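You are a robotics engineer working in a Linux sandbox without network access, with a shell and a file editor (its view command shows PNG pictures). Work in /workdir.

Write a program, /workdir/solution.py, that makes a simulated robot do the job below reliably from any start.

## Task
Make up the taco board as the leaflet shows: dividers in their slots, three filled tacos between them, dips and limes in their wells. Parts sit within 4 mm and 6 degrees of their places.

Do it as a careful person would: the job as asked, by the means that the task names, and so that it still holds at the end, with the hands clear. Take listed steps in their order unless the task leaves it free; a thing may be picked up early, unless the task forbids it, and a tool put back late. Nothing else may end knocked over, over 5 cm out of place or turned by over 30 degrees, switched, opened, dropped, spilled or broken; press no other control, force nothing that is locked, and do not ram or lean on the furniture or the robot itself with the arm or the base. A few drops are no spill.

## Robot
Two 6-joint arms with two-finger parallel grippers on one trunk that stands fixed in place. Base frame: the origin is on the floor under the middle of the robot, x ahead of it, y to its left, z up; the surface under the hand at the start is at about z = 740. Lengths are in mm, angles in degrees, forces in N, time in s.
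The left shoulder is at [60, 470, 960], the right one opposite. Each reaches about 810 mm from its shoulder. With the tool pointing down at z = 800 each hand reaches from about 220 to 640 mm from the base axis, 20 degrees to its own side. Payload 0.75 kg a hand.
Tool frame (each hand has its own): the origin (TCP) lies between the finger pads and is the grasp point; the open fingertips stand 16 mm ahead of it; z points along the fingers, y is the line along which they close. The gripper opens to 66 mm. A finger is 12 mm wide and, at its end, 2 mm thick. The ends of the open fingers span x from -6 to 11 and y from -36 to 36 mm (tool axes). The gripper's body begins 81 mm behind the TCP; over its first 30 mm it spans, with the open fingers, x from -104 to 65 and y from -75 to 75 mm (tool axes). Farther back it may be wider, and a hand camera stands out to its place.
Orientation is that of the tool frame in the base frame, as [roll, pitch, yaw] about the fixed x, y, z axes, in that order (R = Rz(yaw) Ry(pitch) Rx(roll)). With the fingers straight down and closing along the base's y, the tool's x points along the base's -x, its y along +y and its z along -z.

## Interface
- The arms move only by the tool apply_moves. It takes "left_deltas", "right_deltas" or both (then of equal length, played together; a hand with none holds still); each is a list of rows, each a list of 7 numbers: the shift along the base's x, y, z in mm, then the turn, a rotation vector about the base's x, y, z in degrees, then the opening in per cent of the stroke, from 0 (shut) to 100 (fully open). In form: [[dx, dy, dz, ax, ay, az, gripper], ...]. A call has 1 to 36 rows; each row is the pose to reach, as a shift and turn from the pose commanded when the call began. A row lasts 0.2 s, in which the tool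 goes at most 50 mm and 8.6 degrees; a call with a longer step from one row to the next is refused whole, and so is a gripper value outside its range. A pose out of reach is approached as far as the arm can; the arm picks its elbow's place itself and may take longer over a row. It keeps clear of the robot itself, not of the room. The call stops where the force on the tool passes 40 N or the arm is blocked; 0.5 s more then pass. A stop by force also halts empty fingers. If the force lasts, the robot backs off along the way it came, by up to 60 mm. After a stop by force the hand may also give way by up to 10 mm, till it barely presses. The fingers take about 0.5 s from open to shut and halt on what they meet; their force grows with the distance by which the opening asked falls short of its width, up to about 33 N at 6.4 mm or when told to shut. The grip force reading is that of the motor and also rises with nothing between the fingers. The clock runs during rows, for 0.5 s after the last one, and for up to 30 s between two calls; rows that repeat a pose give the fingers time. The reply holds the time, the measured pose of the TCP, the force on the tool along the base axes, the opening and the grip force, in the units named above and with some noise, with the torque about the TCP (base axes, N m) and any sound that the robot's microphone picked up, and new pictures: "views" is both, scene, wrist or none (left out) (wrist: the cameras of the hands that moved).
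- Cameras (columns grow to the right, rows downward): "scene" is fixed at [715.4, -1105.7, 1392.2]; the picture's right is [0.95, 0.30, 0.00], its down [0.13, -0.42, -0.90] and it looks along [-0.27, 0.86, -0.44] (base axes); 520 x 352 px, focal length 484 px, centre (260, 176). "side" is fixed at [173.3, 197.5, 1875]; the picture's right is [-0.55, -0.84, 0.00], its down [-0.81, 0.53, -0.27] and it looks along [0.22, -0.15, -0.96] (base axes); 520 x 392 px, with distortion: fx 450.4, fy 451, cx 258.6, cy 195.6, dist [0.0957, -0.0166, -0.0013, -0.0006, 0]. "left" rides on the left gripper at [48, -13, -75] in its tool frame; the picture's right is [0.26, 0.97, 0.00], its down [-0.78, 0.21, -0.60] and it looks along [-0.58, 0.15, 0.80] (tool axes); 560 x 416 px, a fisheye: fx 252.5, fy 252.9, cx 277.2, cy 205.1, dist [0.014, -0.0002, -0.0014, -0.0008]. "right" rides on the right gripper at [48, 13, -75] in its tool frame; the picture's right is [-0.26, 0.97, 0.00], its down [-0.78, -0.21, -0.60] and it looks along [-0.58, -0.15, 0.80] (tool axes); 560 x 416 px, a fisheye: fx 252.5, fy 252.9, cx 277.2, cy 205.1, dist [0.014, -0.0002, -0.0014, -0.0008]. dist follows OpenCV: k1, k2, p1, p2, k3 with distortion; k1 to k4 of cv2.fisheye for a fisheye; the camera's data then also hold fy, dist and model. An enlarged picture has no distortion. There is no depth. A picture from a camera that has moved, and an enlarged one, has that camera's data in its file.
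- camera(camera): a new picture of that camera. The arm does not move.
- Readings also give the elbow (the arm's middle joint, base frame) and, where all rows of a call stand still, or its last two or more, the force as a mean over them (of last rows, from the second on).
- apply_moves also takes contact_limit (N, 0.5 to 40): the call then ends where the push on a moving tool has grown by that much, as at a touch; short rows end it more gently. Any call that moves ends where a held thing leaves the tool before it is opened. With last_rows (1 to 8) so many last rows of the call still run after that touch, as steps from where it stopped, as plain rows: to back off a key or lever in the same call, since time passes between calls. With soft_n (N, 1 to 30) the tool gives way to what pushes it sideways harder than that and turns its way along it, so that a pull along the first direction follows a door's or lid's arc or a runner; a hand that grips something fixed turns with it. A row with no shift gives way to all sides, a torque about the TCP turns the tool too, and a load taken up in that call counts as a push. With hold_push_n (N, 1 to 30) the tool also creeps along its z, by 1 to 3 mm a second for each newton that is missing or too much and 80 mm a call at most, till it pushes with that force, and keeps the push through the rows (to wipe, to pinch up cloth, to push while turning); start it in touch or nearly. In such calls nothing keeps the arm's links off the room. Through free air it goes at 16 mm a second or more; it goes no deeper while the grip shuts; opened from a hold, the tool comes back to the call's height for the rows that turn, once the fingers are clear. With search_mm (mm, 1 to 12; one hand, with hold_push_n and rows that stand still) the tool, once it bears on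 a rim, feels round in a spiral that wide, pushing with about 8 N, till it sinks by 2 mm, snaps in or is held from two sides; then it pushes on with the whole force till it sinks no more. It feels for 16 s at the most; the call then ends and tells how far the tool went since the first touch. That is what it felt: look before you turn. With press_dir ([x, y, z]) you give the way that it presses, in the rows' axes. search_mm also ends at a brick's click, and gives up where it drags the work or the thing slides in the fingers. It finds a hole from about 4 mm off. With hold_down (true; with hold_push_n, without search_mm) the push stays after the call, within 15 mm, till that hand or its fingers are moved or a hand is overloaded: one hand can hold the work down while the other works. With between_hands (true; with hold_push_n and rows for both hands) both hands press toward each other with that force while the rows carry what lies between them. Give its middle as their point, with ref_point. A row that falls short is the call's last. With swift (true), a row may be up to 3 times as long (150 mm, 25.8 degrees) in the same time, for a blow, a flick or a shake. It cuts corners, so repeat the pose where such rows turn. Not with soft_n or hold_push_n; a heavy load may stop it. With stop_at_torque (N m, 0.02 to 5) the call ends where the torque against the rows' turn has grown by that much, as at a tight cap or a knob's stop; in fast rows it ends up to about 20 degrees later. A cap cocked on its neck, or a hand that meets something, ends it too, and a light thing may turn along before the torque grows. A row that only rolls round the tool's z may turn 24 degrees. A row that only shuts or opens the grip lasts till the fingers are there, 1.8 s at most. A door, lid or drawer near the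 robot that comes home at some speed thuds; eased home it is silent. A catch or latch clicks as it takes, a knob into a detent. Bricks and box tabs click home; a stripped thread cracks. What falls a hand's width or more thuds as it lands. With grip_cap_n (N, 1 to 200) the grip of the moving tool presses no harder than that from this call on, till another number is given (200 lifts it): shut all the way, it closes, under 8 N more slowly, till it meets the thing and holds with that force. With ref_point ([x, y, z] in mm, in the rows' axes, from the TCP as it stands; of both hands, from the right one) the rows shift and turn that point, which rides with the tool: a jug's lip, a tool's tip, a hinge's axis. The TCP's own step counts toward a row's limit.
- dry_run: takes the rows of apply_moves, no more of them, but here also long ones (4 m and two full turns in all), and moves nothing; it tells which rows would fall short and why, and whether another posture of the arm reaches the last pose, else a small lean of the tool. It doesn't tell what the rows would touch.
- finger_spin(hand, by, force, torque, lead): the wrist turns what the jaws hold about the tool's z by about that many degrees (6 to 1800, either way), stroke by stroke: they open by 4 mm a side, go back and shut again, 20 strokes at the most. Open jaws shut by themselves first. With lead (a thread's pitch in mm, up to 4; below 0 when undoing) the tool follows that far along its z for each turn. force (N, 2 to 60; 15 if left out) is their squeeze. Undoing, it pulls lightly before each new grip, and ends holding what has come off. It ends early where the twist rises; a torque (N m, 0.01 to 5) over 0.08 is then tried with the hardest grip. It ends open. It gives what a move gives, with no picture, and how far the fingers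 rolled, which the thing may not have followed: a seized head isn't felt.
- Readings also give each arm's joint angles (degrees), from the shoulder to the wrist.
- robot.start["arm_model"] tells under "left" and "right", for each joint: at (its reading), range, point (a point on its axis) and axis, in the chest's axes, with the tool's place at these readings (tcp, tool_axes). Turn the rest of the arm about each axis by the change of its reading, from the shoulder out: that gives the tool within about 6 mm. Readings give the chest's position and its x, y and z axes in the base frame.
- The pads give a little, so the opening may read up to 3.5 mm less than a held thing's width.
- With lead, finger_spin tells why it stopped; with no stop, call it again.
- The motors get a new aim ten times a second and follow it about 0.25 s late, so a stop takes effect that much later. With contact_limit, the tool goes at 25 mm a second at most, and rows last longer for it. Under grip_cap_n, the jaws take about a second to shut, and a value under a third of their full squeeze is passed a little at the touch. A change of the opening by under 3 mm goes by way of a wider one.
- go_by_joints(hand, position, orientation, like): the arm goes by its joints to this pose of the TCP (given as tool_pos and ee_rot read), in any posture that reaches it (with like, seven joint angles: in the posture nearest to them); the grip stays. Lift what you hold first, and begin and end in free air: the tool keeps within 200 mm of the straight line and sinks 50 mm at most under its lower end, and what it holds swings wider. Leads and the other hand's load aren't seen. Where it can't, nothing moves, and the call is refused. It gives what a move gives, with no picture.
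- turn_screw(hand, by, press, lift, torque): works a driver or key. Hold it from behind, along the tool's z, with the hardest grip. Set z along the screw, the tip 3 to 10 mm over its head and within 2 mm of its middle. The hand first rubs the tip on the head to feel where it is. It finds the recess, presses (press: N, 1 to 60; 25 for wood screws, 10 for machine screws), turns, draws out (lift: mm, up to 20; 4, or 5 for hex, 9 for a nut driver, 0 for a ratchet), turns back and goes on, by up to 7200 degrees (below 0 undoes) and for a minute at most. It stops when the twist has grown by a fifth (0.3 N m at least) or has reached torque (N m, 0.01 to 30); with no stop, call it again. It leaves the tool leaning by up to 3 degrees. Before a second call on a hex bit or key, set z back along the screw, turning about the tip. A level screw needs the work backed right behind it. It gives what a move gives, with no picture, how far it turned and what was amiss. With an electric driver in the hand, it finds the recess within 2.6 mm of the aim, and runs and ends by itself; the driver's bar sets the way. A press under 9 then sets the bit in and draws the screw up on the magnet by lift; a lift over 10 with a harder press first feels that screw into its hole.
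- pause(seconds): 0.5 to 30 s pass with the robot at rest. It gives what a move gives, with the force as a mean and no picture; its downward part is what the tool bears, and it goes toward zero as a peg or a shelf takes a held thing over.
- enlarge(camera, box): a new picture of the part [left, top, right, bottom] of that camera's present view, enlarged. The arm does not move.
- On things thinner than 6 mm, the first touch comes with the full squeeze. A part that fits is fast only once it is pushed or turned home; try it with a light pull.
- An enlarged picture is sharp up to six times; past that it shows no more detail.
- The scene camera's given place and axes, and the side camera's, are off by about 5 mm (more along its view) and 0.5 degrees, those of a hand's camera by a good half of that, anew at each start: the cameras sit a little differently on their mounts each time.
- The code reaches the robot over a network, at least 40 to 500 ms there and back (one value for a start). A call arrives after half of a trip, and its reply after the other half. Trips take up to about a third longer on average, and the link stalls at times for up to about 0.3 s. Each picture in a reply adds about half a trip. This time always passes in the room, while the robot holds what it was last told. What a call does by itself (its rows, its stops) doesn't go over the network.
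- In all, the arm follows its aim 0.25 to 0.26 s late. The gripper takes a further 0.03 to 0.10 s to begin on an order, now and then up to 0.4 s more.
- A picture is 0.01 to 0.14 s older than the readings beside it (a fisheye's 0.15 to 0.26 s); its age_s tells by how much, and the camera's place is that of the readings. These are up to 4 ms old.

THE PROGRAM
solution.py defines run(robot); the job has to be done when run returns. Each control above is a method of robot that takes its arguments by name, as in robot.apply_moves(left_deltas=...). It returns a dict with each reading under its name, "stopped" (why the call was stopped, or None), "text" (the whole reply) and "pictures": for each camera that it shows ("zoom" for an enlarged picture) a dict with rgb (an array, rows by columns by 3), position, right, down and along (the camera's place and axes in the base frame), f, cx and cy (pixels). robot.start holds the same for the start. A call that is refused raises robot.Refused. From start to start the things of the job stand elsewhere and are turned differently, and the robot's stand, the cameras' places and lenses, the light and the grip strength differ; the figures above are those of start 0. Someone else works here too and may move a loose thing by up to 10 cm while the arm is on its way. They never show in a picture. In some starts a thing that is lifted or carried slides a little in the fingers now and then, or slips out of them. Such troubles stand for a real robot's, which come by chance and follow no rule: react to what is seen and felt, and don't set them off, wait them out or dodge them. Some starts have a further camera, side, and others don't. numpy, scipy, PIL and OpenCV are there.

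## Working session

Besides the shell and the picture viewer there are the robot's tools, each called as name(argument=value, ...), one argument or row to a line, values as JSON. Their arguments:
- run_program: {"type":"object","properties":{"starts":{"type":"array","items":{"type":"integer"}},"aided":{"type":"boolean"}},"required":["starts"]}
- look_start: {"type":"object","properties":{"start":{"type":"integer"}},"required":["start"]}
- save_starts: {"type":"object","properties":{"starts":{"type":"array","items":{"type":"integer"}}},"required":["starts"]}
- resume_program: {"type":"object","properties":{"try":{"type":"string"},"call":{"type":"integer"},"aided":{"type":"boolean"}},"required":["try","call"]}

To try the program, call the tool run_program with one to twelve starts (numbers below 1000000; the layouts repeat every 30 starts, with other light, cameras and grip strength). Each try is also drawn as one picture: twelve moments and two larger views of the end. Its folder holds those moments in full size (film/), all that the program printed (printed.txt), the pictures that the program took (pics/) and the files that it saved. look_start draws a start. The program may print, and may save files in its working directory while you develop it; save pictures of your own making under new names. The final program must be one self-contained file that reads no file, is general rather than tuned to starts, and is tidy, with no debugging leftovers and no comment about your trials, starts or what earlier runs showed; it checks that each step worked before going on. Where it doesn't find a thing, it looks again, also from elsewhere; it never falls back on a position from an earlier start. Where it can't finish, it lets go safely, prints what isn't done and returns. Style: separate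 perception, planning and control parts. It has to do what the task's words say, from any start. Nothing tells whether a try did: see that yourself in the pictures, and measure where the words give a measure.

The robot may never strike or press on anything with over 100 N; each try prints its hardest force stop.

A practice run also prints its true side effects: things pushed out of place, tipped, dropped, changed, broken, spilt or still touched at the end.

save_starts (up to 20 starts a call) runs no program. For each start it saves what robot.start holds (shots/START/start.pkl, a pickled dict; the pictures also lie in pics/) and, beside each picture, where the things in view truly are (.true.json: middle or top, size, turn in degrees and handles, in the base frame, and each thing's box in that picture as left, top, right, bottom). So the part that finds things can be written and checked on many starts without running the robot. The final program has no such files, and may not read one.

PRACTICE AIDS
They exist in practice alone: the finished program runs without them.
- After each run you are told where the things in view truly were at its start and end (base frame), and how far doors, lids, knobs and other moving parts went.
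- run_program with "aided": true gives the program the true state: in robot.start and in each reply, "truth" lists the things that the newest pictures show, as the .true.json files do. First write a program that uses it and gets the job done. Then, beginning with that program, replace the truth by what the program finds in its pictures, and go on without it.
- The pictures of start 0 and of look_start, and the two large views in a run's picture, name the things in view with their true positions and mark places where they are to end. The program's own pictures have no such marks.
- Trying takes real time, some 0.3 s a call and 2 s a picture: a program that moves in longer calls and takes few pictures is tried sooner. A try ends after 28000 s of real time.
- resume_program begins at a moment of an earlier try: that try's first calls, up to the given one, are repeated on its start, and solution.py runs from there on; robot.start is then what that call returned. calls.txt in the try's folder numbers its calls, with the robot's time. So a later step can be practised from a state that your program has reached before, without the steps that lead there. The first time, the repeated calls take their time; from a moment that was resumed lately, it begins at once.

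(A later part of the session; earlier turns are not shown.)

```bash
cd /workdir; ls; ls src tmp runs | head -150; wc -l src/*; cat src/a_geometry.py src/b_things.py
```

```text
pics
runs
shots
solution.py
src
start0
tmp
runs:
003_start0
005_start0
005_start10
005_start3
005_start8
006_start25
007_start2
007_start25
007_start4
008_start60
008_start62
009_start61
009_start63
009_start67
009_start69
009_start72
009_start74
009_start75
009_start79
009_start82
009_start86
009_start87
009_start89
010_start61

src:
a_geometry.py
b_things.py
c_arm.py
d_perception.py
f_control.py

tmp:
a.png
b.png
bfit.py
boot.pkl
boot.py
cal.pkl
cam.py
col.py
collect.py
des.py
dev.py
exp.py
fine.py
fing.py
fing2.py
fr.py
fr2.py
fr3.py
fr4.py
fr5.py
kin.py
lib0.py
mont.py
o0.png
o1.png
o2.png
ov.py
p1.py
paths.py
plot.py
show.py
t1.py
t10.py
t2.py
t3.py
t4.py
t5.py
t6.py
t7.py
t8.py
t9.py
   76 src/a_geometry.py
  132 src/b_things.py
   77 src/c_arm.py
  269 src/d_perception.py
   94 src/f_control.py
  648 total
"""Make up the taco board as the leaflet shows.

Parts of this file: geometry, models of the things and the arms, perception,
planning, control, and the job itself.  Lengths are in mm and angles in degrees;
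a pose is a 4 x 4 matrix in the robot's base frame.
"""
import itertools
from dataclasses import dataclass, field

import cv2
import numpy as np
from scipy.spatial import ConvexHull
from scipy.spatial.transform import Rotation

# =============================================================================
# Geometry
# =============================================================================

X, Y, Z = range(3)
inv = np.linalg.inv
norm = np.linalg.norm


def shift(x=0.0, y=0.0, z=0.0):
    offset = np.stack(np.broadcast_arrays(x, y, z), -1)
    pose = np.tile(np.eye(4), offset.shape[:-1] + (1, 1))
    pose[..., :3, 3] = offset
    return pose


def turn(axis, degrees):
    angle, i, j = np.radians(degrees), (axis + 1) % 3, (axis + 2) % 3
    pose = np.tile(np.eye(4), np.shape(angle) + (1, 1))
    pose[..., i, i] = pose[..., j, j] = np.cos(angle)
    pose[..., j, i], pose[..., i, j] = np.sin(angle), -np.sin(angle)
    return pose


def apply(pose, points):
    return points @ np.swapaxes(pose[..., :3, :3], -1, -2) + pose[..., None, :3, 3]


def origin(pose):
    return pose[..., :3, 3]


def heading(pose):
    return np.degrees(np.arctan2(pose[..., 1, 0], pose[..., 0, 0]))


def unit(vectors):
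    return vectors / np.maximum(norm(vectors, axis=-1, keepdims=True), 1e-9)


def wrap(degrees, period=360.0):
    return (degrees + period / 2) % period - period / 2


def nudged(pose, step):
    """The pose shifted by step[:3] and turned by step[3:], both in its own axes."""
    change = shift(*step[:3])
    change[:3, :3] = Rotation.from_rotvec(step[3:], degrees=True).as_matrix()
    return pose @ change


def step_between(start, end):
    """The step that nudges one pose into the other."""
    change = inv(start) @ end
    rotation = Rotation.from_matrix(change[..., :3, :3]).as_rotvec(degrees=True)
    return np.concatenate([origin(change), rotation], -1)


def grid(*axes):
    return np.stack(np.meshgrid(*axes, indexing="ij"), -1).reshape(-1, len(axes)).astype(float)


# =============================================================================
# Models of the things
# =============================================================================

TABLE = 740.0
TRAY_FLOOR = 4.0
BOARD_TOP = 24.0
HOLE_DEPTH = 10.0


def rectangle(length, width):
    return np.array([[-1, -1], [1, -1], [1, 1], [-1, 1]]) * [length / 2, width / 2]


def circle(diameter, sides=32):
    angles = np.arange(sides) * 2 * np.pi / sides
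    return np.column_stack([np.cos(angles), np.sin(angles)]) * diameter / 2


def segment(chord, rise):
    """A slice's outline about the middle of its bounding box, the round side toward -y."""
    radius = (chord ** 2 / 4 + rise ** 2) / (2 * rise)
    angles = np.linspace(-1, 1, 15) * np.arcsin(chord / 2 / radius)
    return np.column_stack([radius * np.sin(angles), radius * (1 - np.cos(angles)) - rise / 2])


def prism(outline, *heights):
    return np.vstack([np.column_stack([outline, np.full(len(outline), z)]) for z in heights])


def hull_planes(corners):
    return np.unique(ConvexHull(corners).equations.round(5), axis=0)


class Shape:
    """A rigid form of convex pieces that stands on z = 0, with samples along its edges.

    Each sample has a point, a direction and the normals of the two faces that meet
    there.  Holes are outlines in the top face, of which only the rims are sampled.
    """

    def __init__(self, *pieces, holes=(), pitch=2.5):
        self.pieces = pieces
        self.corners = np.vstack(pieces)
        self.planes = [hull_planes(corners) for corners in pieces]
        self.size = np.ptp(self.corners, axis=0)
        self.radius = norm(self.corners[:, :2], axis=1).max()
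        self.footprint = self.corners[ConvexHull(self.corners[:, :2]).vertices, :2]
        edges = [edge + (False,) for corners in pieces for edge in self._creases(corners)]
        for hole in holes:
            rim, up = prism(hole, self.size[Z]), np.eye(3)[Z]
            edges += [(a, b, up, unit(np.cross(up, b - a)), True) for a, b in zip(rim, np.roll(rim, -1, 0))]
        samples = []
        for a, b, first, second, is_rim in edges:
            count = max(1, round(norm(b - a) / pitch))
            samples += [(a + (b - a) * (i + 0.5) / count, unit(b - a), (first, second), is_rim) for i in range(count)]
        self.points, self.directions, self.normals, self.rims = map(np.array, zip(*samples))
        self.sharp = (self.normals[:, 0] * self.normals[:, 1]).sum(1) < 0.6

    @staticmethod
    def _creases(corners):
        hull = ConvexHull(corners)
        for face, neighbours in enumerate(hull.neighbors):
            for opposite, other in enumerate(neighbours):
                first, second = hull.equations[[face, other], :3]
                if face < other and first @ second < 0.9999:
                    yield (*corners[np.delete(hull.simplices[face], opposite)], first, second)


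def shell_shape(length=124.0, foot=33.7, mouth=51.0, height=59.0, end=4.0, wall=1.8):
    angles = np.linspace(0, np.pi, 17)
    x = np.append(length / 2 * np.cos(angles), [-length / 2, length / 2])
    z = np.append(end + (height - end) * np.sin(angles), [0, 0])
    y = (foot + (mouth - foot) * z / height) / 2
    side = np.vstack([np.column_stack([x, y - inset, z]) for inset in (0, wall)])
    return Shape(side, side * [1, -1, 1], prism(rectangle(length, foot), 0, wall))


def lime_shape(diameter=42.0, height=24.0, foot=20.0):
    angles = np.linspace(0, np.arccos(foot / diameter), 4)
    return Shape(np.vstack([prism(circle(diameter * np.cos(a), 24), height * (1 - np.sin(a) / np.sin(angles[-1])))
                            for a in angles]))


def tray_shape(length=350.0, width=280.0, height=12.0, rim=8.0):
    ends = [rectangle(rim, width) + [side * (length - rim) / 2, 0] for side in (1, -1)]
    sides = [rectangle(length, rim) + [0, side * (width - rim) / 2] for side in (1, -1)]
    return Shape(*[prism(outline, 0, height) for outline in ends + sides],
                 prism(rectangle(length, width), 0, TRAY_FLOOR), pitch=12.0)


def leaflet_shape(depth=170.0, width=420.0, height=243.0):
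    foot = prism(rectangle(depth, width), 0)
    return Shape(np.vstack([foot, foot[1:3] + [0, 0, height]]), pitch=10.0)


@dataclass(eq=False)
class Kind:
    """A sort of thing: its form, its colours, and the turn after which it looks the same (0: round)."""

    name: str
    shape: Shape
    period: float
    colours: tuple
    face: tuple = ()


CUP = Shape(prism(circle(54.0), 0, 34.0))
SLICE = Shape(prism(segment(58.0, 25.0), 0, 12.0))

DIVIDER = Kind("divider", Shape(prism(rectangle(70.0, 18.0), 0, 44.0)), 180, ("beech",))
SHELL = Kind("shell", shell_shape(), 180, ("maize",))
MEAT = Kind("meat", Shape(prism(rectangle(99.0, 25.0), 0, 20.0)), 180, ("meat",))
CHEESE = Kind("cheese", Shape(prism(rectangle(84.0, 24.0), 0, 12.0)), 180, ("cheese",))
TOMATO = Kind("tomato slice", SLICE, 360, ("red",))
AVOCADO = Kind("avocado slice", SLICE, 360, ("green",))
LIME = Kind("lime", lime_shape(), 0, ("green",))
CREAM = Kind("cream dip", CUP, 0, ("white",))
SALSA = Kind("salsa dip", CUP, 0, ("white", "red"), face=("red",))

SLOTS = [(33.0, y) for y in (136.0, 68.0, 0.0, -68.0)]
LIME_WELLS = [(-74.0, 102.0), (-74.0, -34.0)]
DIP_WELLS = [(60.0, -120.0), (-58.0, -120.0)]
HOLES = ([rectangle(71.6, 19.6) + at for at in SLOTS] + [circle(43.6) + at for at in LIME_WELLS]
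         + [circle(55.6) + at for at in DIP_WELLS])

BOARD = Kind("board", Shape(prism(rectangle(220.0, 320.0), 0, BOARD_TOP), holes=HOLES, pitch=4.0), 360, ("walnut",))
TRAY = Kind("tray", tray_shape(), 180, ("grey",))
LEAFLET = Kind("leaflet", leaflet_shape(), 360, ("white",))
BIN = Kind("bin", Shape(prism(rectangle(280.0, 190.0), 0, 80.0), pitch=8.0), 180, ("plastic",))
```

```bash
cd /workdir; cat src/c_arm.py src/d_perception.py
```

```text
# =============================================================================
# Model of an arm
# =============================================================================

# The hand frame lies between the fingertips: z points back to the wrist, x away
# from the hand's camera, y along the closing line.
TOOL_TO_HAND = shift(z=16.0) @ turn(Y, 180.0)
UPPER_ARM, FOREARM, HAND_LENGTH = 305.9, 300.0, 215.7
STROKE = 66.0

# How far an arm may differ from its readings: joint zeros, place of the shoulder,
# place and turn of the hand's camera.
ERROR_SPREAD = np.array([1.5, 1.0, 1.0, 3.0, 2.0, 3.0] + [7.0, 7.0, 4.0] + [2.5, 2.5, 4.0] + [0.3] * 3)


class ArmModel:
    """Kinematics of one arm, as read from its motors and as it truly stands."""

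    def __init__(self, side, start):
        self.side = side
        self.sign = 1 if side == "left" else -1
        self.shoulder = np.array([60.0, 470.0 * self.sign, 960.0])
        self.errors = np.zeros(len(ERROR_SPREAD))
        self.balance = np.ones(3)
        picture = start["pictures"][side]
        camera = shift(*picture["position"])
        camera[:3, :3] = Rotation.from_matrix(
            np.transpose([picture["right"], picture["down"], picture["along"]])).as_matrix()
        self.nominal_mount = inv(self.read_pose(start)) @ camera

    def read_pose(self, reply):
        tool = shift(*reply[self.side + "_tool_pos"])
        tool[:3, :3] = Rotation.from_euler("xyz", reply[self.side + "_ee_rot"], degrees=True).as_matrix()
        return tool @ TOOL_TO_HAND

    def forward(self, joints):
        q = np.moveaxis(joints, -1, 0)
        return (shift(*self.shoulder) @ turn(Z, q[0]) @ turn(Y, q[1]) @ shift(z=UPPER_ARM)
                @ turn(Y, q[2]) @ shift(z=FOREARM) @ turn(Z, q[3]) @ turn(Y, q[4]) @ turn(Z, q[5])
                @ shift(z=HAND_LENGTH) @ turn(Y, 180.0))

    def inverse(self, pose):
        x, y, z = np.moveaxis(origin(pose) + HAND_LENGTH * pose[..., :3, Z] - self.shoulder, -1, 0)
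        bend = (x * x + y * y + z * z - UPPER_ARM ** 2 - FOREARM ** 2) / (2 * UPPER_ARM * FOREARM)
        elbow = np.arccos(np.clip(bend, -1, 1))
        lift = np.arctan2(np.hypot(x, y), z) - np.arctan2(FOREARM * np.sin(elbow), UPPER_ARM + FOREARM * np.cos(elbow))
        swing = np.arctan2(y, x)
        wrist = turn(Y, -np.degrees(lift + elbow)) @ turn(Z, -np.degrees(swing)) @ pose @ turn(Y, 180.0)
        return np.degrees(np.stack([swing, lift, elbow,
                                    np.arctan2(wrist[..., 1, 2], wrist[..., 0, 2]),
                                    np.arccos(np.clip(wrist[..., 2, 2], -1, 1)),
                                    np.arctan2(wrist[..., 2, 1], -wrist[..., 2, 0])], -1))

    def hand(self, joints, errors=None):
        """True pose of the hand at these joint readings."""
        errors = self.errors if errors is None else errors
        return shift(*errors[6:9]) @ self.forward(joints + errors[:6])

    def mount(self, errors=None):
        """True pose of the camera in the hand frame."""
        return nudged(self.nominal_mount, (self.errors if errors is None else errors)[9:])

    def camera(self, joints, errors=None):
        return self.hand(joints, errors) @ self.mount(errors)

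    def joints_for(self, pose):
        """Joint readings at which the hand truly has this pose."""
        return self.inverse(shift(*-self.errors[6:9]) @ pose) - self.errors[:6]

    def slack(self, pose):
        """Degrees left to the nearest joint limit, stretched elbow or straight wrist."""
        joints = self.joints_for(pose)
        low = np.array([-80.0, -40.0, 15.0, -110.0, 10.0, -168.0])
        high = np.array([80.0, 80.0, 163.0, 110.0, 120.0, 168.0])
        return np.minimum(joints - low, high - joints).min(-1)


# =============================================================================
# Perception
# =============================================================================

BOARD_COLOUR = np.array([143.0, 100.0, 73.0])

# Typical colours of each material, from shaded to glaring, under a light that gives the board its colour.
SWATCHES = {
    "beech": [(225, 195, 145), (170, 140, 95), (120, 95, 60), (245, 228, 190)],
    "maize": [(190, 145, 40), (140, 105, 25), (95, 70, 15), (235, 195, 70)],
    "meat": [(125, 60, 42), (80, 38, 26), (160, 90, 68)],
    "cheese": [(235, 165, 60), (250, 205, 100), (190, 125, 40), (140, 90, 25)],
    "red": [(205, 55, 35), (140, 30, 22), (240, 110, 90)],
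    "green": [(175, 200, 90), (80, 125, 35), (40, 70, 20), (220, 235, 150)],
    "white": [(235, 228, 222), (200, 190, 180), (165, 150, 140)],
    "walnut": [(150, 100, 70), (120, 88, 72), (165, 120, 95), (90, 60, 45)],
    "grey": [(125, 122, 125), (85, 85, 90), (165, 163, 170)],
    "plastic": [(70, 105, 135), (110, 150, 195), (190, 125, 140), (140, 85, 95)],
    "table": [(205, 160, 100), (170, 125, 75), (235, 190, 135), (130, 98, 60), (205, 165, 130)],
    "dark": [(45, 43, 43), (20, 20, 20)],
}
OPPONENT = np.array([[1 / 3, 1 / 3, 1 / 3], [1.0, -1.0, 0.0], [0.0, 1.0, -1.0]], np.float32)
COLOUR_SPREAD = np.array([0.25, 0.05, 0.09])


def opponent(rgb):
    """Brightness, redness and yellowness on a logarithmic scale."""
    return np.log(np.asarray(rgb, np.float32) + 15) @ OPPONENT.T


def material_tables():
    """For each material, how likely each cell of the colour cube is to show it."""
    cells = opponent(grid(*[np.arange(3, 256, 6)] * 3)) / COLOUR_SPREAD
    likeness = {name: np.max([(1 + ((cells - swatch) ** 2).sum(1) / 8) ** -5
                              for swatch in opponent(swatches) / COLOUR_SPREAD], 0)
                for name, swatches in SWATCHES.items()}
    total = sum(likeness.values()) + 1e-4
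    return {name: (value / total).astype(np.float32) for name, value in likeness.items()}


MATERIALS = material_tables()

FINGER_WEDGE = np.array([[side * (7 + 0.25 * z), y, z] for z in (-0.7, 68.0)
                         for y in (0.085 * z, 2.5 + 0.42 * z) for side in (1, -1)])
FINGER_ROOT = np.array([[side * x, y, z] for x, z in ((20, 56), (26, 59), (27.5, 64), (25, 72), (20, 115))
                        for y in (6, 29) for side in (1, -1)])


def placed_planes(planes, pose):
    normals = planes[:, :3] @ pose[:3, :3].T
    return np.column_stack([normals, planes[:, 3] - normals @ origin(pose)])


def hits(planes, eye, points, before=1.0):
    """Whether the lines of sight enter a convex piece before that share of the way to the points."""
    slopes = (points - eye) @ planes[:, :3].T + 1e-9
    shares = -(planes[:, :3] @ eye + planes[:, 3]) / slopes
    entry = np.where(slopes < 0, shares, 0).max(1)
    return entry < np.minimum(np.where(slopes > 0, shares, np.inf).min(1), before)


def sample(image, pixels):
    flat = pixels.reshape(-1, pixels.shape[-2], 2).astype(np.float32)
    values = cv2.remap(image, flat, None, cv2.INTER_LINEAR, borderMode=cv2.BORDER_REPLICATE)
    return values.reshape(pixels.shape[:-1] + image.shape[2:])


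@dataclass(eq=False)
class Thing:
    kind: Kind
    pose: np.ndarray

    @property
    def middle(self):
        return apply(self.pose, np.array([[0, 0, self.kind.shape.size[Z] / 2]]))[0]


class View:
    """One picture of a hand's fisheye camera, and where it was taken from."""

    FIELD = 1.07

    def __init__(self, arm, joints, opening, picture):
        self.arm, self.joints, self.opening, self.rgb = arm, joints, opening, picture["rgb"]
        self.focal = np.array([picture["f"], picture.get("fy", picture["f"])])
        self.centre = np.array([picture["cx"], picture["cy"]])
        self.distortion = np.append(np.asarray(picture["dist"])[::-1], 1.0)
        self.tones = opponent(cv2.GaussianBlur(self.rgb.astype(np.float32), (0, 0), 0.6)) * np.float32([1, 2, 1.2])
        across, down = (cv2.Sobel(self.tones, -1, *order, scale=1 / 8) for order in ((1, 0), (0, 1)))
        doubled = np.dstack([(across ** 2 - down ** 2).sum(2), 2 * (across * down).sum(2)])
        self.grain = cv2.GaussianBlur(doubled / (norm(doubled, axis=2, keepdims=True) + 0.04 ** 2), (0, 0), 0.8)
        self.refresh()

    def refresh(self):
        """Take over the arm's present calibration and white balance."""
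        self.hand, self.camera = self.arm.hand(self.joints), self.arm.camera(self.joints)
        self.eye = origin(self.camera)
        balanced = np.where(self.rgb < 250, np.minimum(self.rgb * self.arm.balance, 255), self.rgb)
        self.cells = (balanced // 6).astype(np.int32) @ np.int32([43 * 43, 43, 1])
        rows, columns = np.indices(self.rgb.shape[:2])
        free = (norm((np.dstack([columns, rows]) - self.centre) / self.focal, axis=2) < self.FIELD).astype(np.uint8)
        for piece, side in itertools.product((FINGER_WEDGE, FINGER_ROOT), (1, -1)):
            corners = apply(self.hand, (piece + [0, self.opening / 2, 0]) * [1, side, 1])
            pixels = self.project((corners + corners[:, None]).reshape(-1, 3) / 2)
            cv2.fillConvexPoly(free, cv2.convexHull(pixels.round().astype(np.int32)), 0)
        self.free = cv2.erode(free, np.ones((7, 7)), borderValue=0).astype(np.float32)

    def project(self, points):
        local = (points - self.eye) @ self.camera[:3, :3]
        off_axis = np.maximum(np.hypot(local[..., 0], local[..., 1]), 1e-9)
        angle = np.minimum(np.arctan2(off_axis, local[..., 2]), 1.5)
        stretch = angle * np.polyval(self.distortion, angle ** 2) / off_axis
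        return local[..., :2] * stretch[..., None] * self.focal + self.centre

    def material(self, names):
        return sum(MATERIALS[name] for name in names)[self.cells]

    def shows(self, points, others=()):
        """Which points lie in the picture, hidden by neither the fingers nor the other things."""
        shown = sample(self.free, self.project(points)) > 0.9
        centre = points.mean(0)
        sight, extent = centre - self.eye, norm(points - centre, axis=1).max()
        for thing in others:
            nearest = self.eye + sight * np.clip((thing.middle - self.eye) @ sight / (sight @ sight), 0, 1)
            if norm(thing.middle - nearest) < extent + norm(thing.kind.shape.size) / 2:
                for planes in thing.kind.shape.planes:
                    shown &= ~hits(placed_planes(planes, thing.pose) - [0, 0, 0, 0.5], self.eye, points, 0.985)
        return shown


class Contour:
    """The edges of a shape as a view would show them, and how they move with its pose."""

    def __init__(self, view, kind, pose, others):
        shape = kind.shape
        eye = apply(inv(pose), view.eye[None])[0]
        sights = unit(eye - shape.points)
        facing = np.einsum("nij,nj->ni", shape.normals, sights)
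        boundary = (facing[:, 0] > 0) != (facing[:, 1] > 0)
        index = np.flatnonzero(boundary | (shape.sharp & (facing.min(1) > np.where(shape.rims, 0, 0.12))))
        for planes in shape.planes:
            index = index[~hits(planes + [0, 0, 0, 0.1], eye, shape.points[index], 1.0)]
        shown = view.shows(apply(pose, shape.points[index]), others)
        self.share = shown.mean()
        index = index[shown]
        self.count = len(index)
        points, self.rims = shape.points[index], shape.rims[index]
        outward = unit(np.cross(shape.directions[index], sights[index]))
        outward *= np.where((outward * shape.normals[index, 1]).sum(1) * self.rims
                            + (outward * shape.normals[index].sum(1)).sum(1) * ~self.rims < 0, -1, 1)[:, None]
        self.outline = boundary[index] & ~self.rims
        for planes in shape.planes:
            self.outline &= ~hits(planes, eye, points + outward, np.inf)
        self.pixels = view.project(apply(pose, points))
        by_shift = np.stack([view.project(apply(pose, points + axis * 0.1)) - self.pixels
                             for axis in np.eye(3)], -1) / 0.1
        self.motion = np.concatenate([by_shift, np.radians(np.cross(points[:, None], by_shift))], -1)
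        along = np.einsum("nij,nj->ni", by_shift, shape.directions[index])
        self.weights = np.minimum(norm(along, axis=1) * 1.5, 1.0)
        self.along = unit(along)
        self.across = self.along[:, ::-1] * [1, -1]
        self.across *= np.sign(np.einsum("ni,nij,nj->n", self.across, by_shift, outward))[:, None]

    def likeness(self, view, material, steps):
        """How well the picture's edges and colours agree with the contour after each step."""
        pixels = self.pixels + (self.motion @ steps.T).transpose(2, 0, 1)
        x, y = self.across.T
        score = (sample(view.grain, pixels) * np.column_stack([x * x - y * y, 2 * x * y])).sum(2)
        if self.outline.any():
            rim, across = pixels[:, self.outline], 2.0 * self.across[self.outline]
            score[:, self.outline] += sample(material, rim - across) - sample(material, rim + across)
        return score @ self.weights / self.weights.sum()

    def edges(self, view, material, reach):
        """Offsets and strengths of the picture's edges on a line across each sample."""
        offsets = np.arange(-reach - 2, reach + 2.1, 0.5)
        lines = self.pixels[:, None] + offsets[:, None] * self.across[:, None]
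        tones = sum(sample(view.tones, lines + side * self.along[:, None]) for side in (-1.2, 0, 1.2)) / 3
        slope = np.gradient(tones, 0.5, axis=1)
        strength = np.where(self.rims[:, None], -slope[..., 0], norm(slope, axis=2))
        before, at, after = strength[:, 3:-5], strength[:, 4:-4], strength[:, 5:-3]
        peaks = (at >= before) & (at > after) & (at > 0)
        places = offsets[4:-4] + 0.25 * (before - after) / np.minimum(before - 2 * at + after, -1e-6) * peaks
        own = sample(material, lines)
        fitting = np.where(self.outline[:, None], np.clip(0.6 + own[:, :-8] - own[:, 8:], 0.15, 1.0), 0.8)
        return places, peaks * fitting * at ** 2 / (at ** 2 + 0.035 ** 2)


@dataclass
class Match:
    """A pose found in a view: how firmly (information), on how much of the thing (share), and how well."""

    pose: np.ndarray
    information: np.ndarray = field(default_factory=lambda: np.zeros((6, 6)))
    share: float = 0.0
    support: float = 0.0
    colour: float = 0.0

    @property
    def quality(self):
        return self.support + 0.5 * self.colour


def search(view, kind, pose, others, span):
    """The best pose on a grid of steps within the span along each of the six axes."""
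    contour = Contour(view, kind, pose, others)
    if contour.count < 8:
        return pose
    pace = np.sqrt((contour.motion ** 2).sum(1).mean(0))
    counts = np.minimum(np.ceil(np.asarray(span) * pace / 1.5), 9).astype(int)
    steps = grid(*[np.linspace(-limit, limit, 2 * count + 1) for limit, count in zip(span, counts)])
    scores = contour.likeness(view, view.material(kind.colours), steps)
    return nudged(pose, steps[np.argmax(scores - 0.03 * ((steps / np.maximum(span, 1e-9)) ** 2).sum(1))])


def fit(view, kind, pose, others, spread, expected=None, reaches=(4.0, 2.5, 2.0)):
    """Move the pose till its edges lie on the picture's, held near the expected pose by the spread."""
    material = view.material(kind.colours)
    expected = pose if expected is None else expected
    stiffness = np.diag(1 / np.square(spread))
    for reach in reaches:
        contour = Contour(view, kind, pose, others)
        if contour.count < 8:
            return Match(pose)
        places, strengths = contour.edges(view, material, reach)
        motion = np.einsum("ni,nij->nj", contour.across, contour.motion)
        astray, step, rows = step_between(expected, pose), np.zeros(6), np.arange(contour.count)
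        for width in reach * np.array([0.7, 0.5, 0.4]):
            nearness = strengths / (1 + ((places - (motion @ step)[:, None]) / width) ** 2) ** 2
            best = nearness.argmax(1)
            weighted = motion.T * nearness[rows, best] * contour.weights
            step = np.linalg.solve(weighted @ motion + stiffness, weighted @ places[rows, best] - stiffness @ astray)
        pose = nudged(pose, step)
    inner = sample(material, contour.pixels - 2.5 * contour.across)[contour.outline]
    return Match(pose, weighted @ motion, contour.share, np.average(nearness.max(1), weights=contour.weights),
                 inner.sum() / max(len(inner), 1))


def likely_poses(kind, views, most):
    """Poses on the table at which the views show a patch of the kind's colour and outline."""
    shape = kind.shape
    pitch = max(3.0, shape.radius / 30)
    xs, ys = np.arange(130, 950, pitch), np.arange(-760, 900, pitch)
    top = shape.size[Z] * (0.6 if kind is SHELL else 1.0)
    points = grid(xs, ys, [TABLE + TRAY_FLOOR / 2 + top]).reshape(len(xs), len(ys), 3)
    total, weight = 0.0, 1e-3
    for view in views:
        pixels = view.project(points)
        trust = sample(view.free, pixels) * ((view.eye[Z] - points[..., Z]) / norm(view.eye - points, axis=2)) ** 4
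        total, weight = total + trust * sample(view.material(kind.face or kind.colours), pixels), weight + trust
    plan = (total / weight).astype(np.float32)
    yaws = np.arange(0, kind.period or 1, np.clip(600 / shape.radius, 4, 15))
    half = int(shape.radius / pitch) + 4
    responses = []
    for yaw in yaws:
        inside = np.zeros((2 * half + 1,) * 2, np.float32)
        outline = shape.footprint @ turn(Z, yaw)[:2, :2].T / pitch + half
        cv2.fillConvexPoly(inside, (outline[:, ::-1] * 16).round().astype(np.int32), 1, shift=4)
        around = cv2.dilate(inside, np.ones((5, 5))) - inside
        responses.append(cv2.filter2D(plan, -1, inside / inside.sum() - around / around.sum()))
    best, best_yaw = np.max(responses, 0), np.argmax(responses, 0)
    poses = []
    while len(poses) < most and best.max() > 0.08:
        i, j = np.unravel_index(best.argmax(), best.shape)
        poses.append(shift(xs[i], ys[j], TABLE) @ turn(Z, yaws[best_yaw[i, j]]))
        cv2.circle(best, (int(j), int(i)), int(0.7 * shape.radius / pitch), 0, -1)
    return poses
```

```bash
cd /workdir; cat src/f_control.py tmp/paths.py tmp/collect.py tmp/dev.py tmp/p1.py tmp/boot.py
```

```text
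# =============================================================================
# Control
# =============================================================================

class Drive:
    """Moves one arm along paths of true hand poses, making up for sag and joint friction.

    A joint stands still until its order lies beyond a certain play, so each order
    leads its joint by that play; what is left over is learnt from the readings.
    """

    ROW_SHIFT, ROW_TURN, MOST_ROWS = 48.0, 8.3, 36

    def __init__(self, robot, model):
        self.robot, self.model, self.side = robot, model, model.side
        self.grip = 100.0
        self.sense = np.zeros(6)
        self.bias = np.zeros((2, 6))
        self._read(robot.start)
        self.order = self.joints - self._sag(self.joints)

    @property
    def pose(self):
        return self.model.hand(self.joints)

    @staticmethod
    def _sag(joints):
        upper, fore = np.sin(np.radians([joints[1], joints[1] + joints[2]]))
        return np.array([0.08, 0.42 + 1.3 * upper, 1.15 * fore - 0.705, 0.0, 0.05, 0.0])

    @staticmethod
    def _play(joints):
        return np.array([0.18, 0.76 + 0.6 * np.sin(np.radians(joints[1])), 0.49, 0.17, 0.24, 0.22])

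    def _order_for(self, joints):
        bias = np.where(self.sense > 0, self.bias[1], self.bias[0])
        return joints - self._sag(joints) + self.sense * self._play(joints) + bias

    def _tool(self, order):
        return self.model.forward(order) @ inv(TOOL_TO_HAND)

    def _read(self, reply):
        self.joints = self.model.inverse(self.model.read_pose(reply))
        self.opening = reply[self.side + "_opening"]
        self.stopped = reply.get("stopped")
        self.picture = (reply.get("pictures") or {}).get(self.side)

    def _orders_along(self, legs):
        orders, joints = [], self.joints
        for leg in legs:
            for index, aim in enumerate(self.model.joints_for(leg)):
                sense = np.where(abs(aim - joints) > 0.004, np.sign(aim - joints), self.sense)
                reverses = np.any(sense != self.sense)
                self.sense = sense
                if reverses and index == 0:
                    orders.append(self._order_for(joints))
                joints = aim
                orders.append(self._order_for(joints))
        return orders, joints

    def _send(self, orders, look, options):
        rows = [self.order]
        for order in orders:
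            step = step_between(self._tool(rows[-1]), self._tool(order))
            pieces = int(max(norm(step[:3]) / self.ROW_SHIFT, norm(step[3:]) / self.ROW_TURN)) + 1
            rows.extend(np.linspace(rows[-1], order, pieces + (pieces > 2) + 1)[1:])
        for first in range(1, len(rows), self.MOST_ROWS):
            batch = np.array(rows[first:first + self.MOST_ROWS])
            start, poses = self._tool(self.order), self._tool(batch)
            turns = Rotation.from_matrix(poses[:, :3, :3] @ start[:3, :3].T).as_rotvec(degrees=True)
            deltas = np.column_stack([origin(poses) - origin(start), turns, np.full(len(batch), self.grip)])
            views = "wrist" if look and first + self.MOST_ROWS >= len(rows) else "none"
            self._read(self.robot.apply_moves(**{self.side + "_deltas": deltas.tolist()}, views=views, **options))
            self.order = batch[-1]
            if self.stopped:
                self.order, self.sense = self.joints, np.zeros(6)
                return

    def follow(self, *legs, opening=None, look=False, free=True):
        """Go along the legs; free says that the hand is to end without touching anything."""
        if opening is not None:
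            self.grip = 100.0 * min(opening / STROKE, 1.0)
        orders, aim = self._orders_along(legs)
        self._send(orders + orders[-1:] * (2 if look else 1), look, {})
        miss = self.joints - aim
        if free and not self.stopped and abs(miss).max() < 1.0:
            own = np.stack([self.sense <= 0, self.sense > 0])
            self.bias = np.clip(self.bias - np.where(own, 0.7, 0.3) * miss, -0.8, 0.8)

    def set_fingers(self, opening, force=None, rows=3):
        self.grip = 100.0 * min(opening / STROKE, 1.0)
        self._send([self.order] * rows, False, {} if force is None else {"grip_cap_n": force})


def eased(length, speed):
    """Fractions of a way, one for each row, that start and end gently."""
    rows = int(np.ceil(max(2, 1.9 * length / speed, 2.0 * length ** (1 / 3))))
    time = np.arange(1, rows + 1) / rows
    return time ** 3 * (10 - 15 * time + 6 * time ** 2)


def straight(start, end, speed=14.0):
    step = step_between(start, end)
    return np.array([nudged(start, part * step) for part in eased(max(norm(step[:3]), 4 * norm(step[3:])), speed)])


def swing(arm, start, end, speed=45.0):
    first, last = arm.joints_for(start), arm.joints_for(end)
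    coarse = arm.hand(np.linspace(first, last, 9))
    steps = step_between(coarse[:-1], coarse[1:])
    parts = eased(8 * max(norm(steps[:, :3], axis=1).max(), 5.6 * norm(steps[:, 3:], axis=1).max()), speed)
    return arm.hand(first + parts[:, None] * (last - first))


def vantage(arm, target, aside=0.0, back=60.0, height=1200.0, spin=0.0):
    offset = target[:2] - arm.shoulder[:2]
    bearing = np.degrees(np.arctan2(offset[1], offset[0])) + aside*arm.sign
    radius = np.clip(norm(offset) - back, 200.0, np.sqrt(585.0 ** 2 - (height - arm.shoulder[Z]) ** 2))
    wrist = origin(shift(*arm.shoulder[:2], height) @ turn(Z, bearing) @ shift(radius))
    up = unit(wrist - target)
    left = unit(np.cross(up, turn(Z, bearing)[:3, X]))
    pose = shift(*wrist)
    pose[:3, :3] = np.transpose([np.cross(left, up), left, up])
    return pose @ turn(Z, spin*arm.sign) @ shift(z=-HAND_LENGTH)
import pickle
def run(robot):
    log=[]; out=open('log.txt','w'); np.set_printoptions(precision=2,suppress=True,linewidth=200)
    D={s:Drive(robot,ArmModel(s,robot.start)) for s in('left','right')}
    hist=[]; send=Drive._send
    def _send(self,orders,look,options):
        q0=self.joints; send(self,orders,look,options); hist.append((self.side,q0,np.array(orders),self.joints))
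    Drive._send=_send
    b=np.array(robot.start['truth'][0]['centre'])+[0,0,12]
    def go(d,P,tag,look=True,**k):
        d.follow(swing(d.model,d.pose,P),look=look,**k)
        print(tag,d.side,origin(P),step_between(P,d.pose),d.bias.ravel(),d.stopped,file=out,flush=True)
        if d.picture: log.append(dict(tag=tag,side=d.side,joints=d.joints,opening=d.opening,picture=d.picture))
    park=lambda d:go(d,shift(300,470*d.model.sign,980),'park',False)
    park(D['right'])
    for side,targets in(('left',[(290,60,30),(620,130,25),(520,330,15),(310,330,20),(330,600,-20),(540,560,-10)]),('right',[(290,-80,30),(500,-150,25),(720,-230,15),(520,-400,5),(320,-400,10)])):
        d=D[side]
        for v in [(0,60,1220,30),(22,130,1120,110),(0,230,1090,20),(-12,130,1120,-70),(0,0,1120,-110)]:
            go(d,vantage(d.model,b,*v),'cal')
        for x,y,s in targets:
            go(d,vantage(d.model,np.array([x,y,750.]),0,0,1220,s),'sur')
        go(d,vantage(d.model,b,0,150,1120,20),'half',opening=22)
        rng=np.random.default_rng(int(b.sum()))
        for k in range(2):
            while True:
                P=shift(rng.uniform(260,560),rng.uniform(-50,450)*d.model.sign,890)@turn(Z,rng.uniform(-90,90))@turn(Y,-rng.choice([0,0,15,30]))
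                if d.model.slack(P)>3: break
            go(d,P,'hov',False)
            for dz in(0,0,-30,0,30):
                P=shift(*rng.normal(0,2,2),dz+rng.normal(0,1))@P
                d.follow(straight(d.pose,P)); print('fine',dz,d.side,origin(P),step_between(P,d.pose),file=out,flush=True)
        go(d,shift(300,470*d.model.sign,980),'park',False,opening=66)
    st={k:v for k,v in robot.start.items()}
    pickle.dump((st,log),open('log.pkl','wb')); pickle.dump(hist,open('hist.pkl','wb'))
import sys,pickle,glob,time,os; sys.path.insert(0,'/workdir/tmp')
from mont import mont
for _f in sorted(glob.glob('/workdir/src/[a-y]_*.py')): exec(compile(open(_f).read(),_f,'exec'))
np.set_printoptions(precision=2,suppress=True,linewidth=220)
NAMES={'taco board':BOARD,'taco divider':DIVIDER,'stand-up shell':SHELL,'taco meat portion':MEAT,'cheese stick':CHEESE,'tomato slice':TOMATO,'avocado slice':AVOCADO}
def true_things(tr): return [Thing(NAMES[t['name']],shift(*t['centre'][:2],t['foot_top_z'][0])@turn(Z,t['yaw']+90)) for t in tr if t['name'] in NAMES]
def draw(view,things,scale=1,crop=None,text=None,others=None,col=(255,0,255)):
    im=cv2.resize(view.rgb[:,:,::-1],None,fx=scale,fy=scale,interpolation=cv2.INTER_CUBIC)
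    for t in things:
        c=Contour(view,t.kind,t.pose,[o for o in (things if others is None else others) if o is not t])
        for p,o in zip(c.pixels,c.outline):
            x,y=np.round((p+.5)*scale-.5).astype(int); im[y:y+1+(scale>1.9),x:x+1+(scale>1.9)]=col if o else (255,255,0)
    if crop is not None:
        P,r=crop; c=(view.project(P[None])[0]*scale); im=cv2.getRectSubPix(im,(r,r),(float(round(c[0]))+.5,float(round(c[1]))+.5))
    if text: cv2.putText(im,text,(2,12),0,.42,(0,0,0),3); cv2.putText(im,text,(2,12),0,.42,(255,255,255),1)
    return im
def survey_runs():
    E=pickle.load(open('/workdir/tmp/boot.pkl','rb'))
    for f in sorted(glob.glob('runs/00[89]_*/log.pkl')):
        st,L=pickle.load(open(f,'rb')); arms={s:ArmModel(s,st) for s in('left','right')}
        for s,a in arms.items(): a.errors=np.delete(E[f,s],[6,7,8])
        yield f[14:16],st,arms,L
def mkviews(arms,L): return [View(arms[l['side']],l['joints'],l['opening'],l['picture']) for l in L]
from dev import *
ims=[]
for name,st,arms,L in survey_runs():
    T=true_things(st['truth']); B=T[0].pose; good={s:a.errors for s,a in arms.items()}; o=[]
    for a in arms.values(): a.errors=a.errors*0
    t0=time.time()
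    for l in L:
        if l['tag']!='cal': continue
        v=mkviews(arms,[l])[0]; ms=[]
        for p in likely_poses(BOARD,[v],1):
            for flip in(0,180):
                q=search(v,BOARD,p@turn(Z,flip),[],[22,22,0,0,0,6]); ms.append(fit(v,BOARD,q,[],[20,20,10,3,3,5],reaches=(10,8,6,4,3,2,2)))
        m=max(ms,key=lambda m:m.support); e=step_between(inv(v.arm.camera(v.joints,good[l['side']]))@B,inv(v.camera)@m.pose)
        o.append(f'{m.support:.2f}/{min(x.support for x in ms):.2f}'+('*' if abs(e).max()>2.5 else ' '))
        if abs(e).max()>2.5: ims.append(draw(v,[Thing(BOARD,m.pose)],text=f'{name} {m.support:.2f}'))
    print(name,*o,round(time.time()-t0,1))
mont(ims[:12],'tmp/a.png',4,.85)
# bootstrap calibration with truth, using the prototype board fitter
import sys,pickle,glob; sys.path.insert(0,'/workdir/tmp')
import bfit
from scipy.optimize import least_squares
exec(open('src/a_geometry.py').read()); exec(open('src/c_arm.py').read())
np.set_printoptions(precision=2,suppress=True,linewidth=220)
def cam(p):
    c=shift(*p['position']); u,_,v=np.linalg.svd(np.transpose([p['right'],p['down'],p['along']])); c[:3,:3]=u@v; return c
OUT={}
for f in sorted(glob.glob('runs/00[89]_*/log.pkl')):
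    st,L=pickle.load(open(f,'rb')); b=st['truth'][0]; B=shift(*b['centre'][:2],764)@turn(Z,b['yaw']+90)
    for side in('left','right'):
        a=ArmModel(side,st); a.nominal_mount=inv(a.read_pose(st))@cam(st['pictures'][side]); obs=[]
        for l in L:
            if l['side']==side and l['tag'] in('cal','half'):
                v,m,n,vis,sd=bfit.fit(l['picture'],b); obs.append((l['joints'],inv(cam(bfit.moved(l['picture'],v)))@B))
        def res(x): return np.r_[np.concatenate([step_between(nudged(B,np.r_[x[18:20]*.3,0,0,0,x[20]*.3]),a.camera(q,x[:18]*ERROR_SPREAD)@T)/[.4,.4,.4,.2,.2,.12] for q,T in obs]),x]
        o=least_squares(res,np.zeros(21),loss='soft_l1',f_scale=2); OUT[f,side]=o.x[:18]*ERROR_SPREAD
        print(f[14:16],side[0],OUT[f,side][:15].round(1),abs(o.fun[:36]).reshape(-1,6).max(1).round(1))
pickle.dump(OUT,open('tmp/boot.pkl','wb'))
print(np.mean(list(OUT.values()),0),np.std(list(OUT.values()),0))
```

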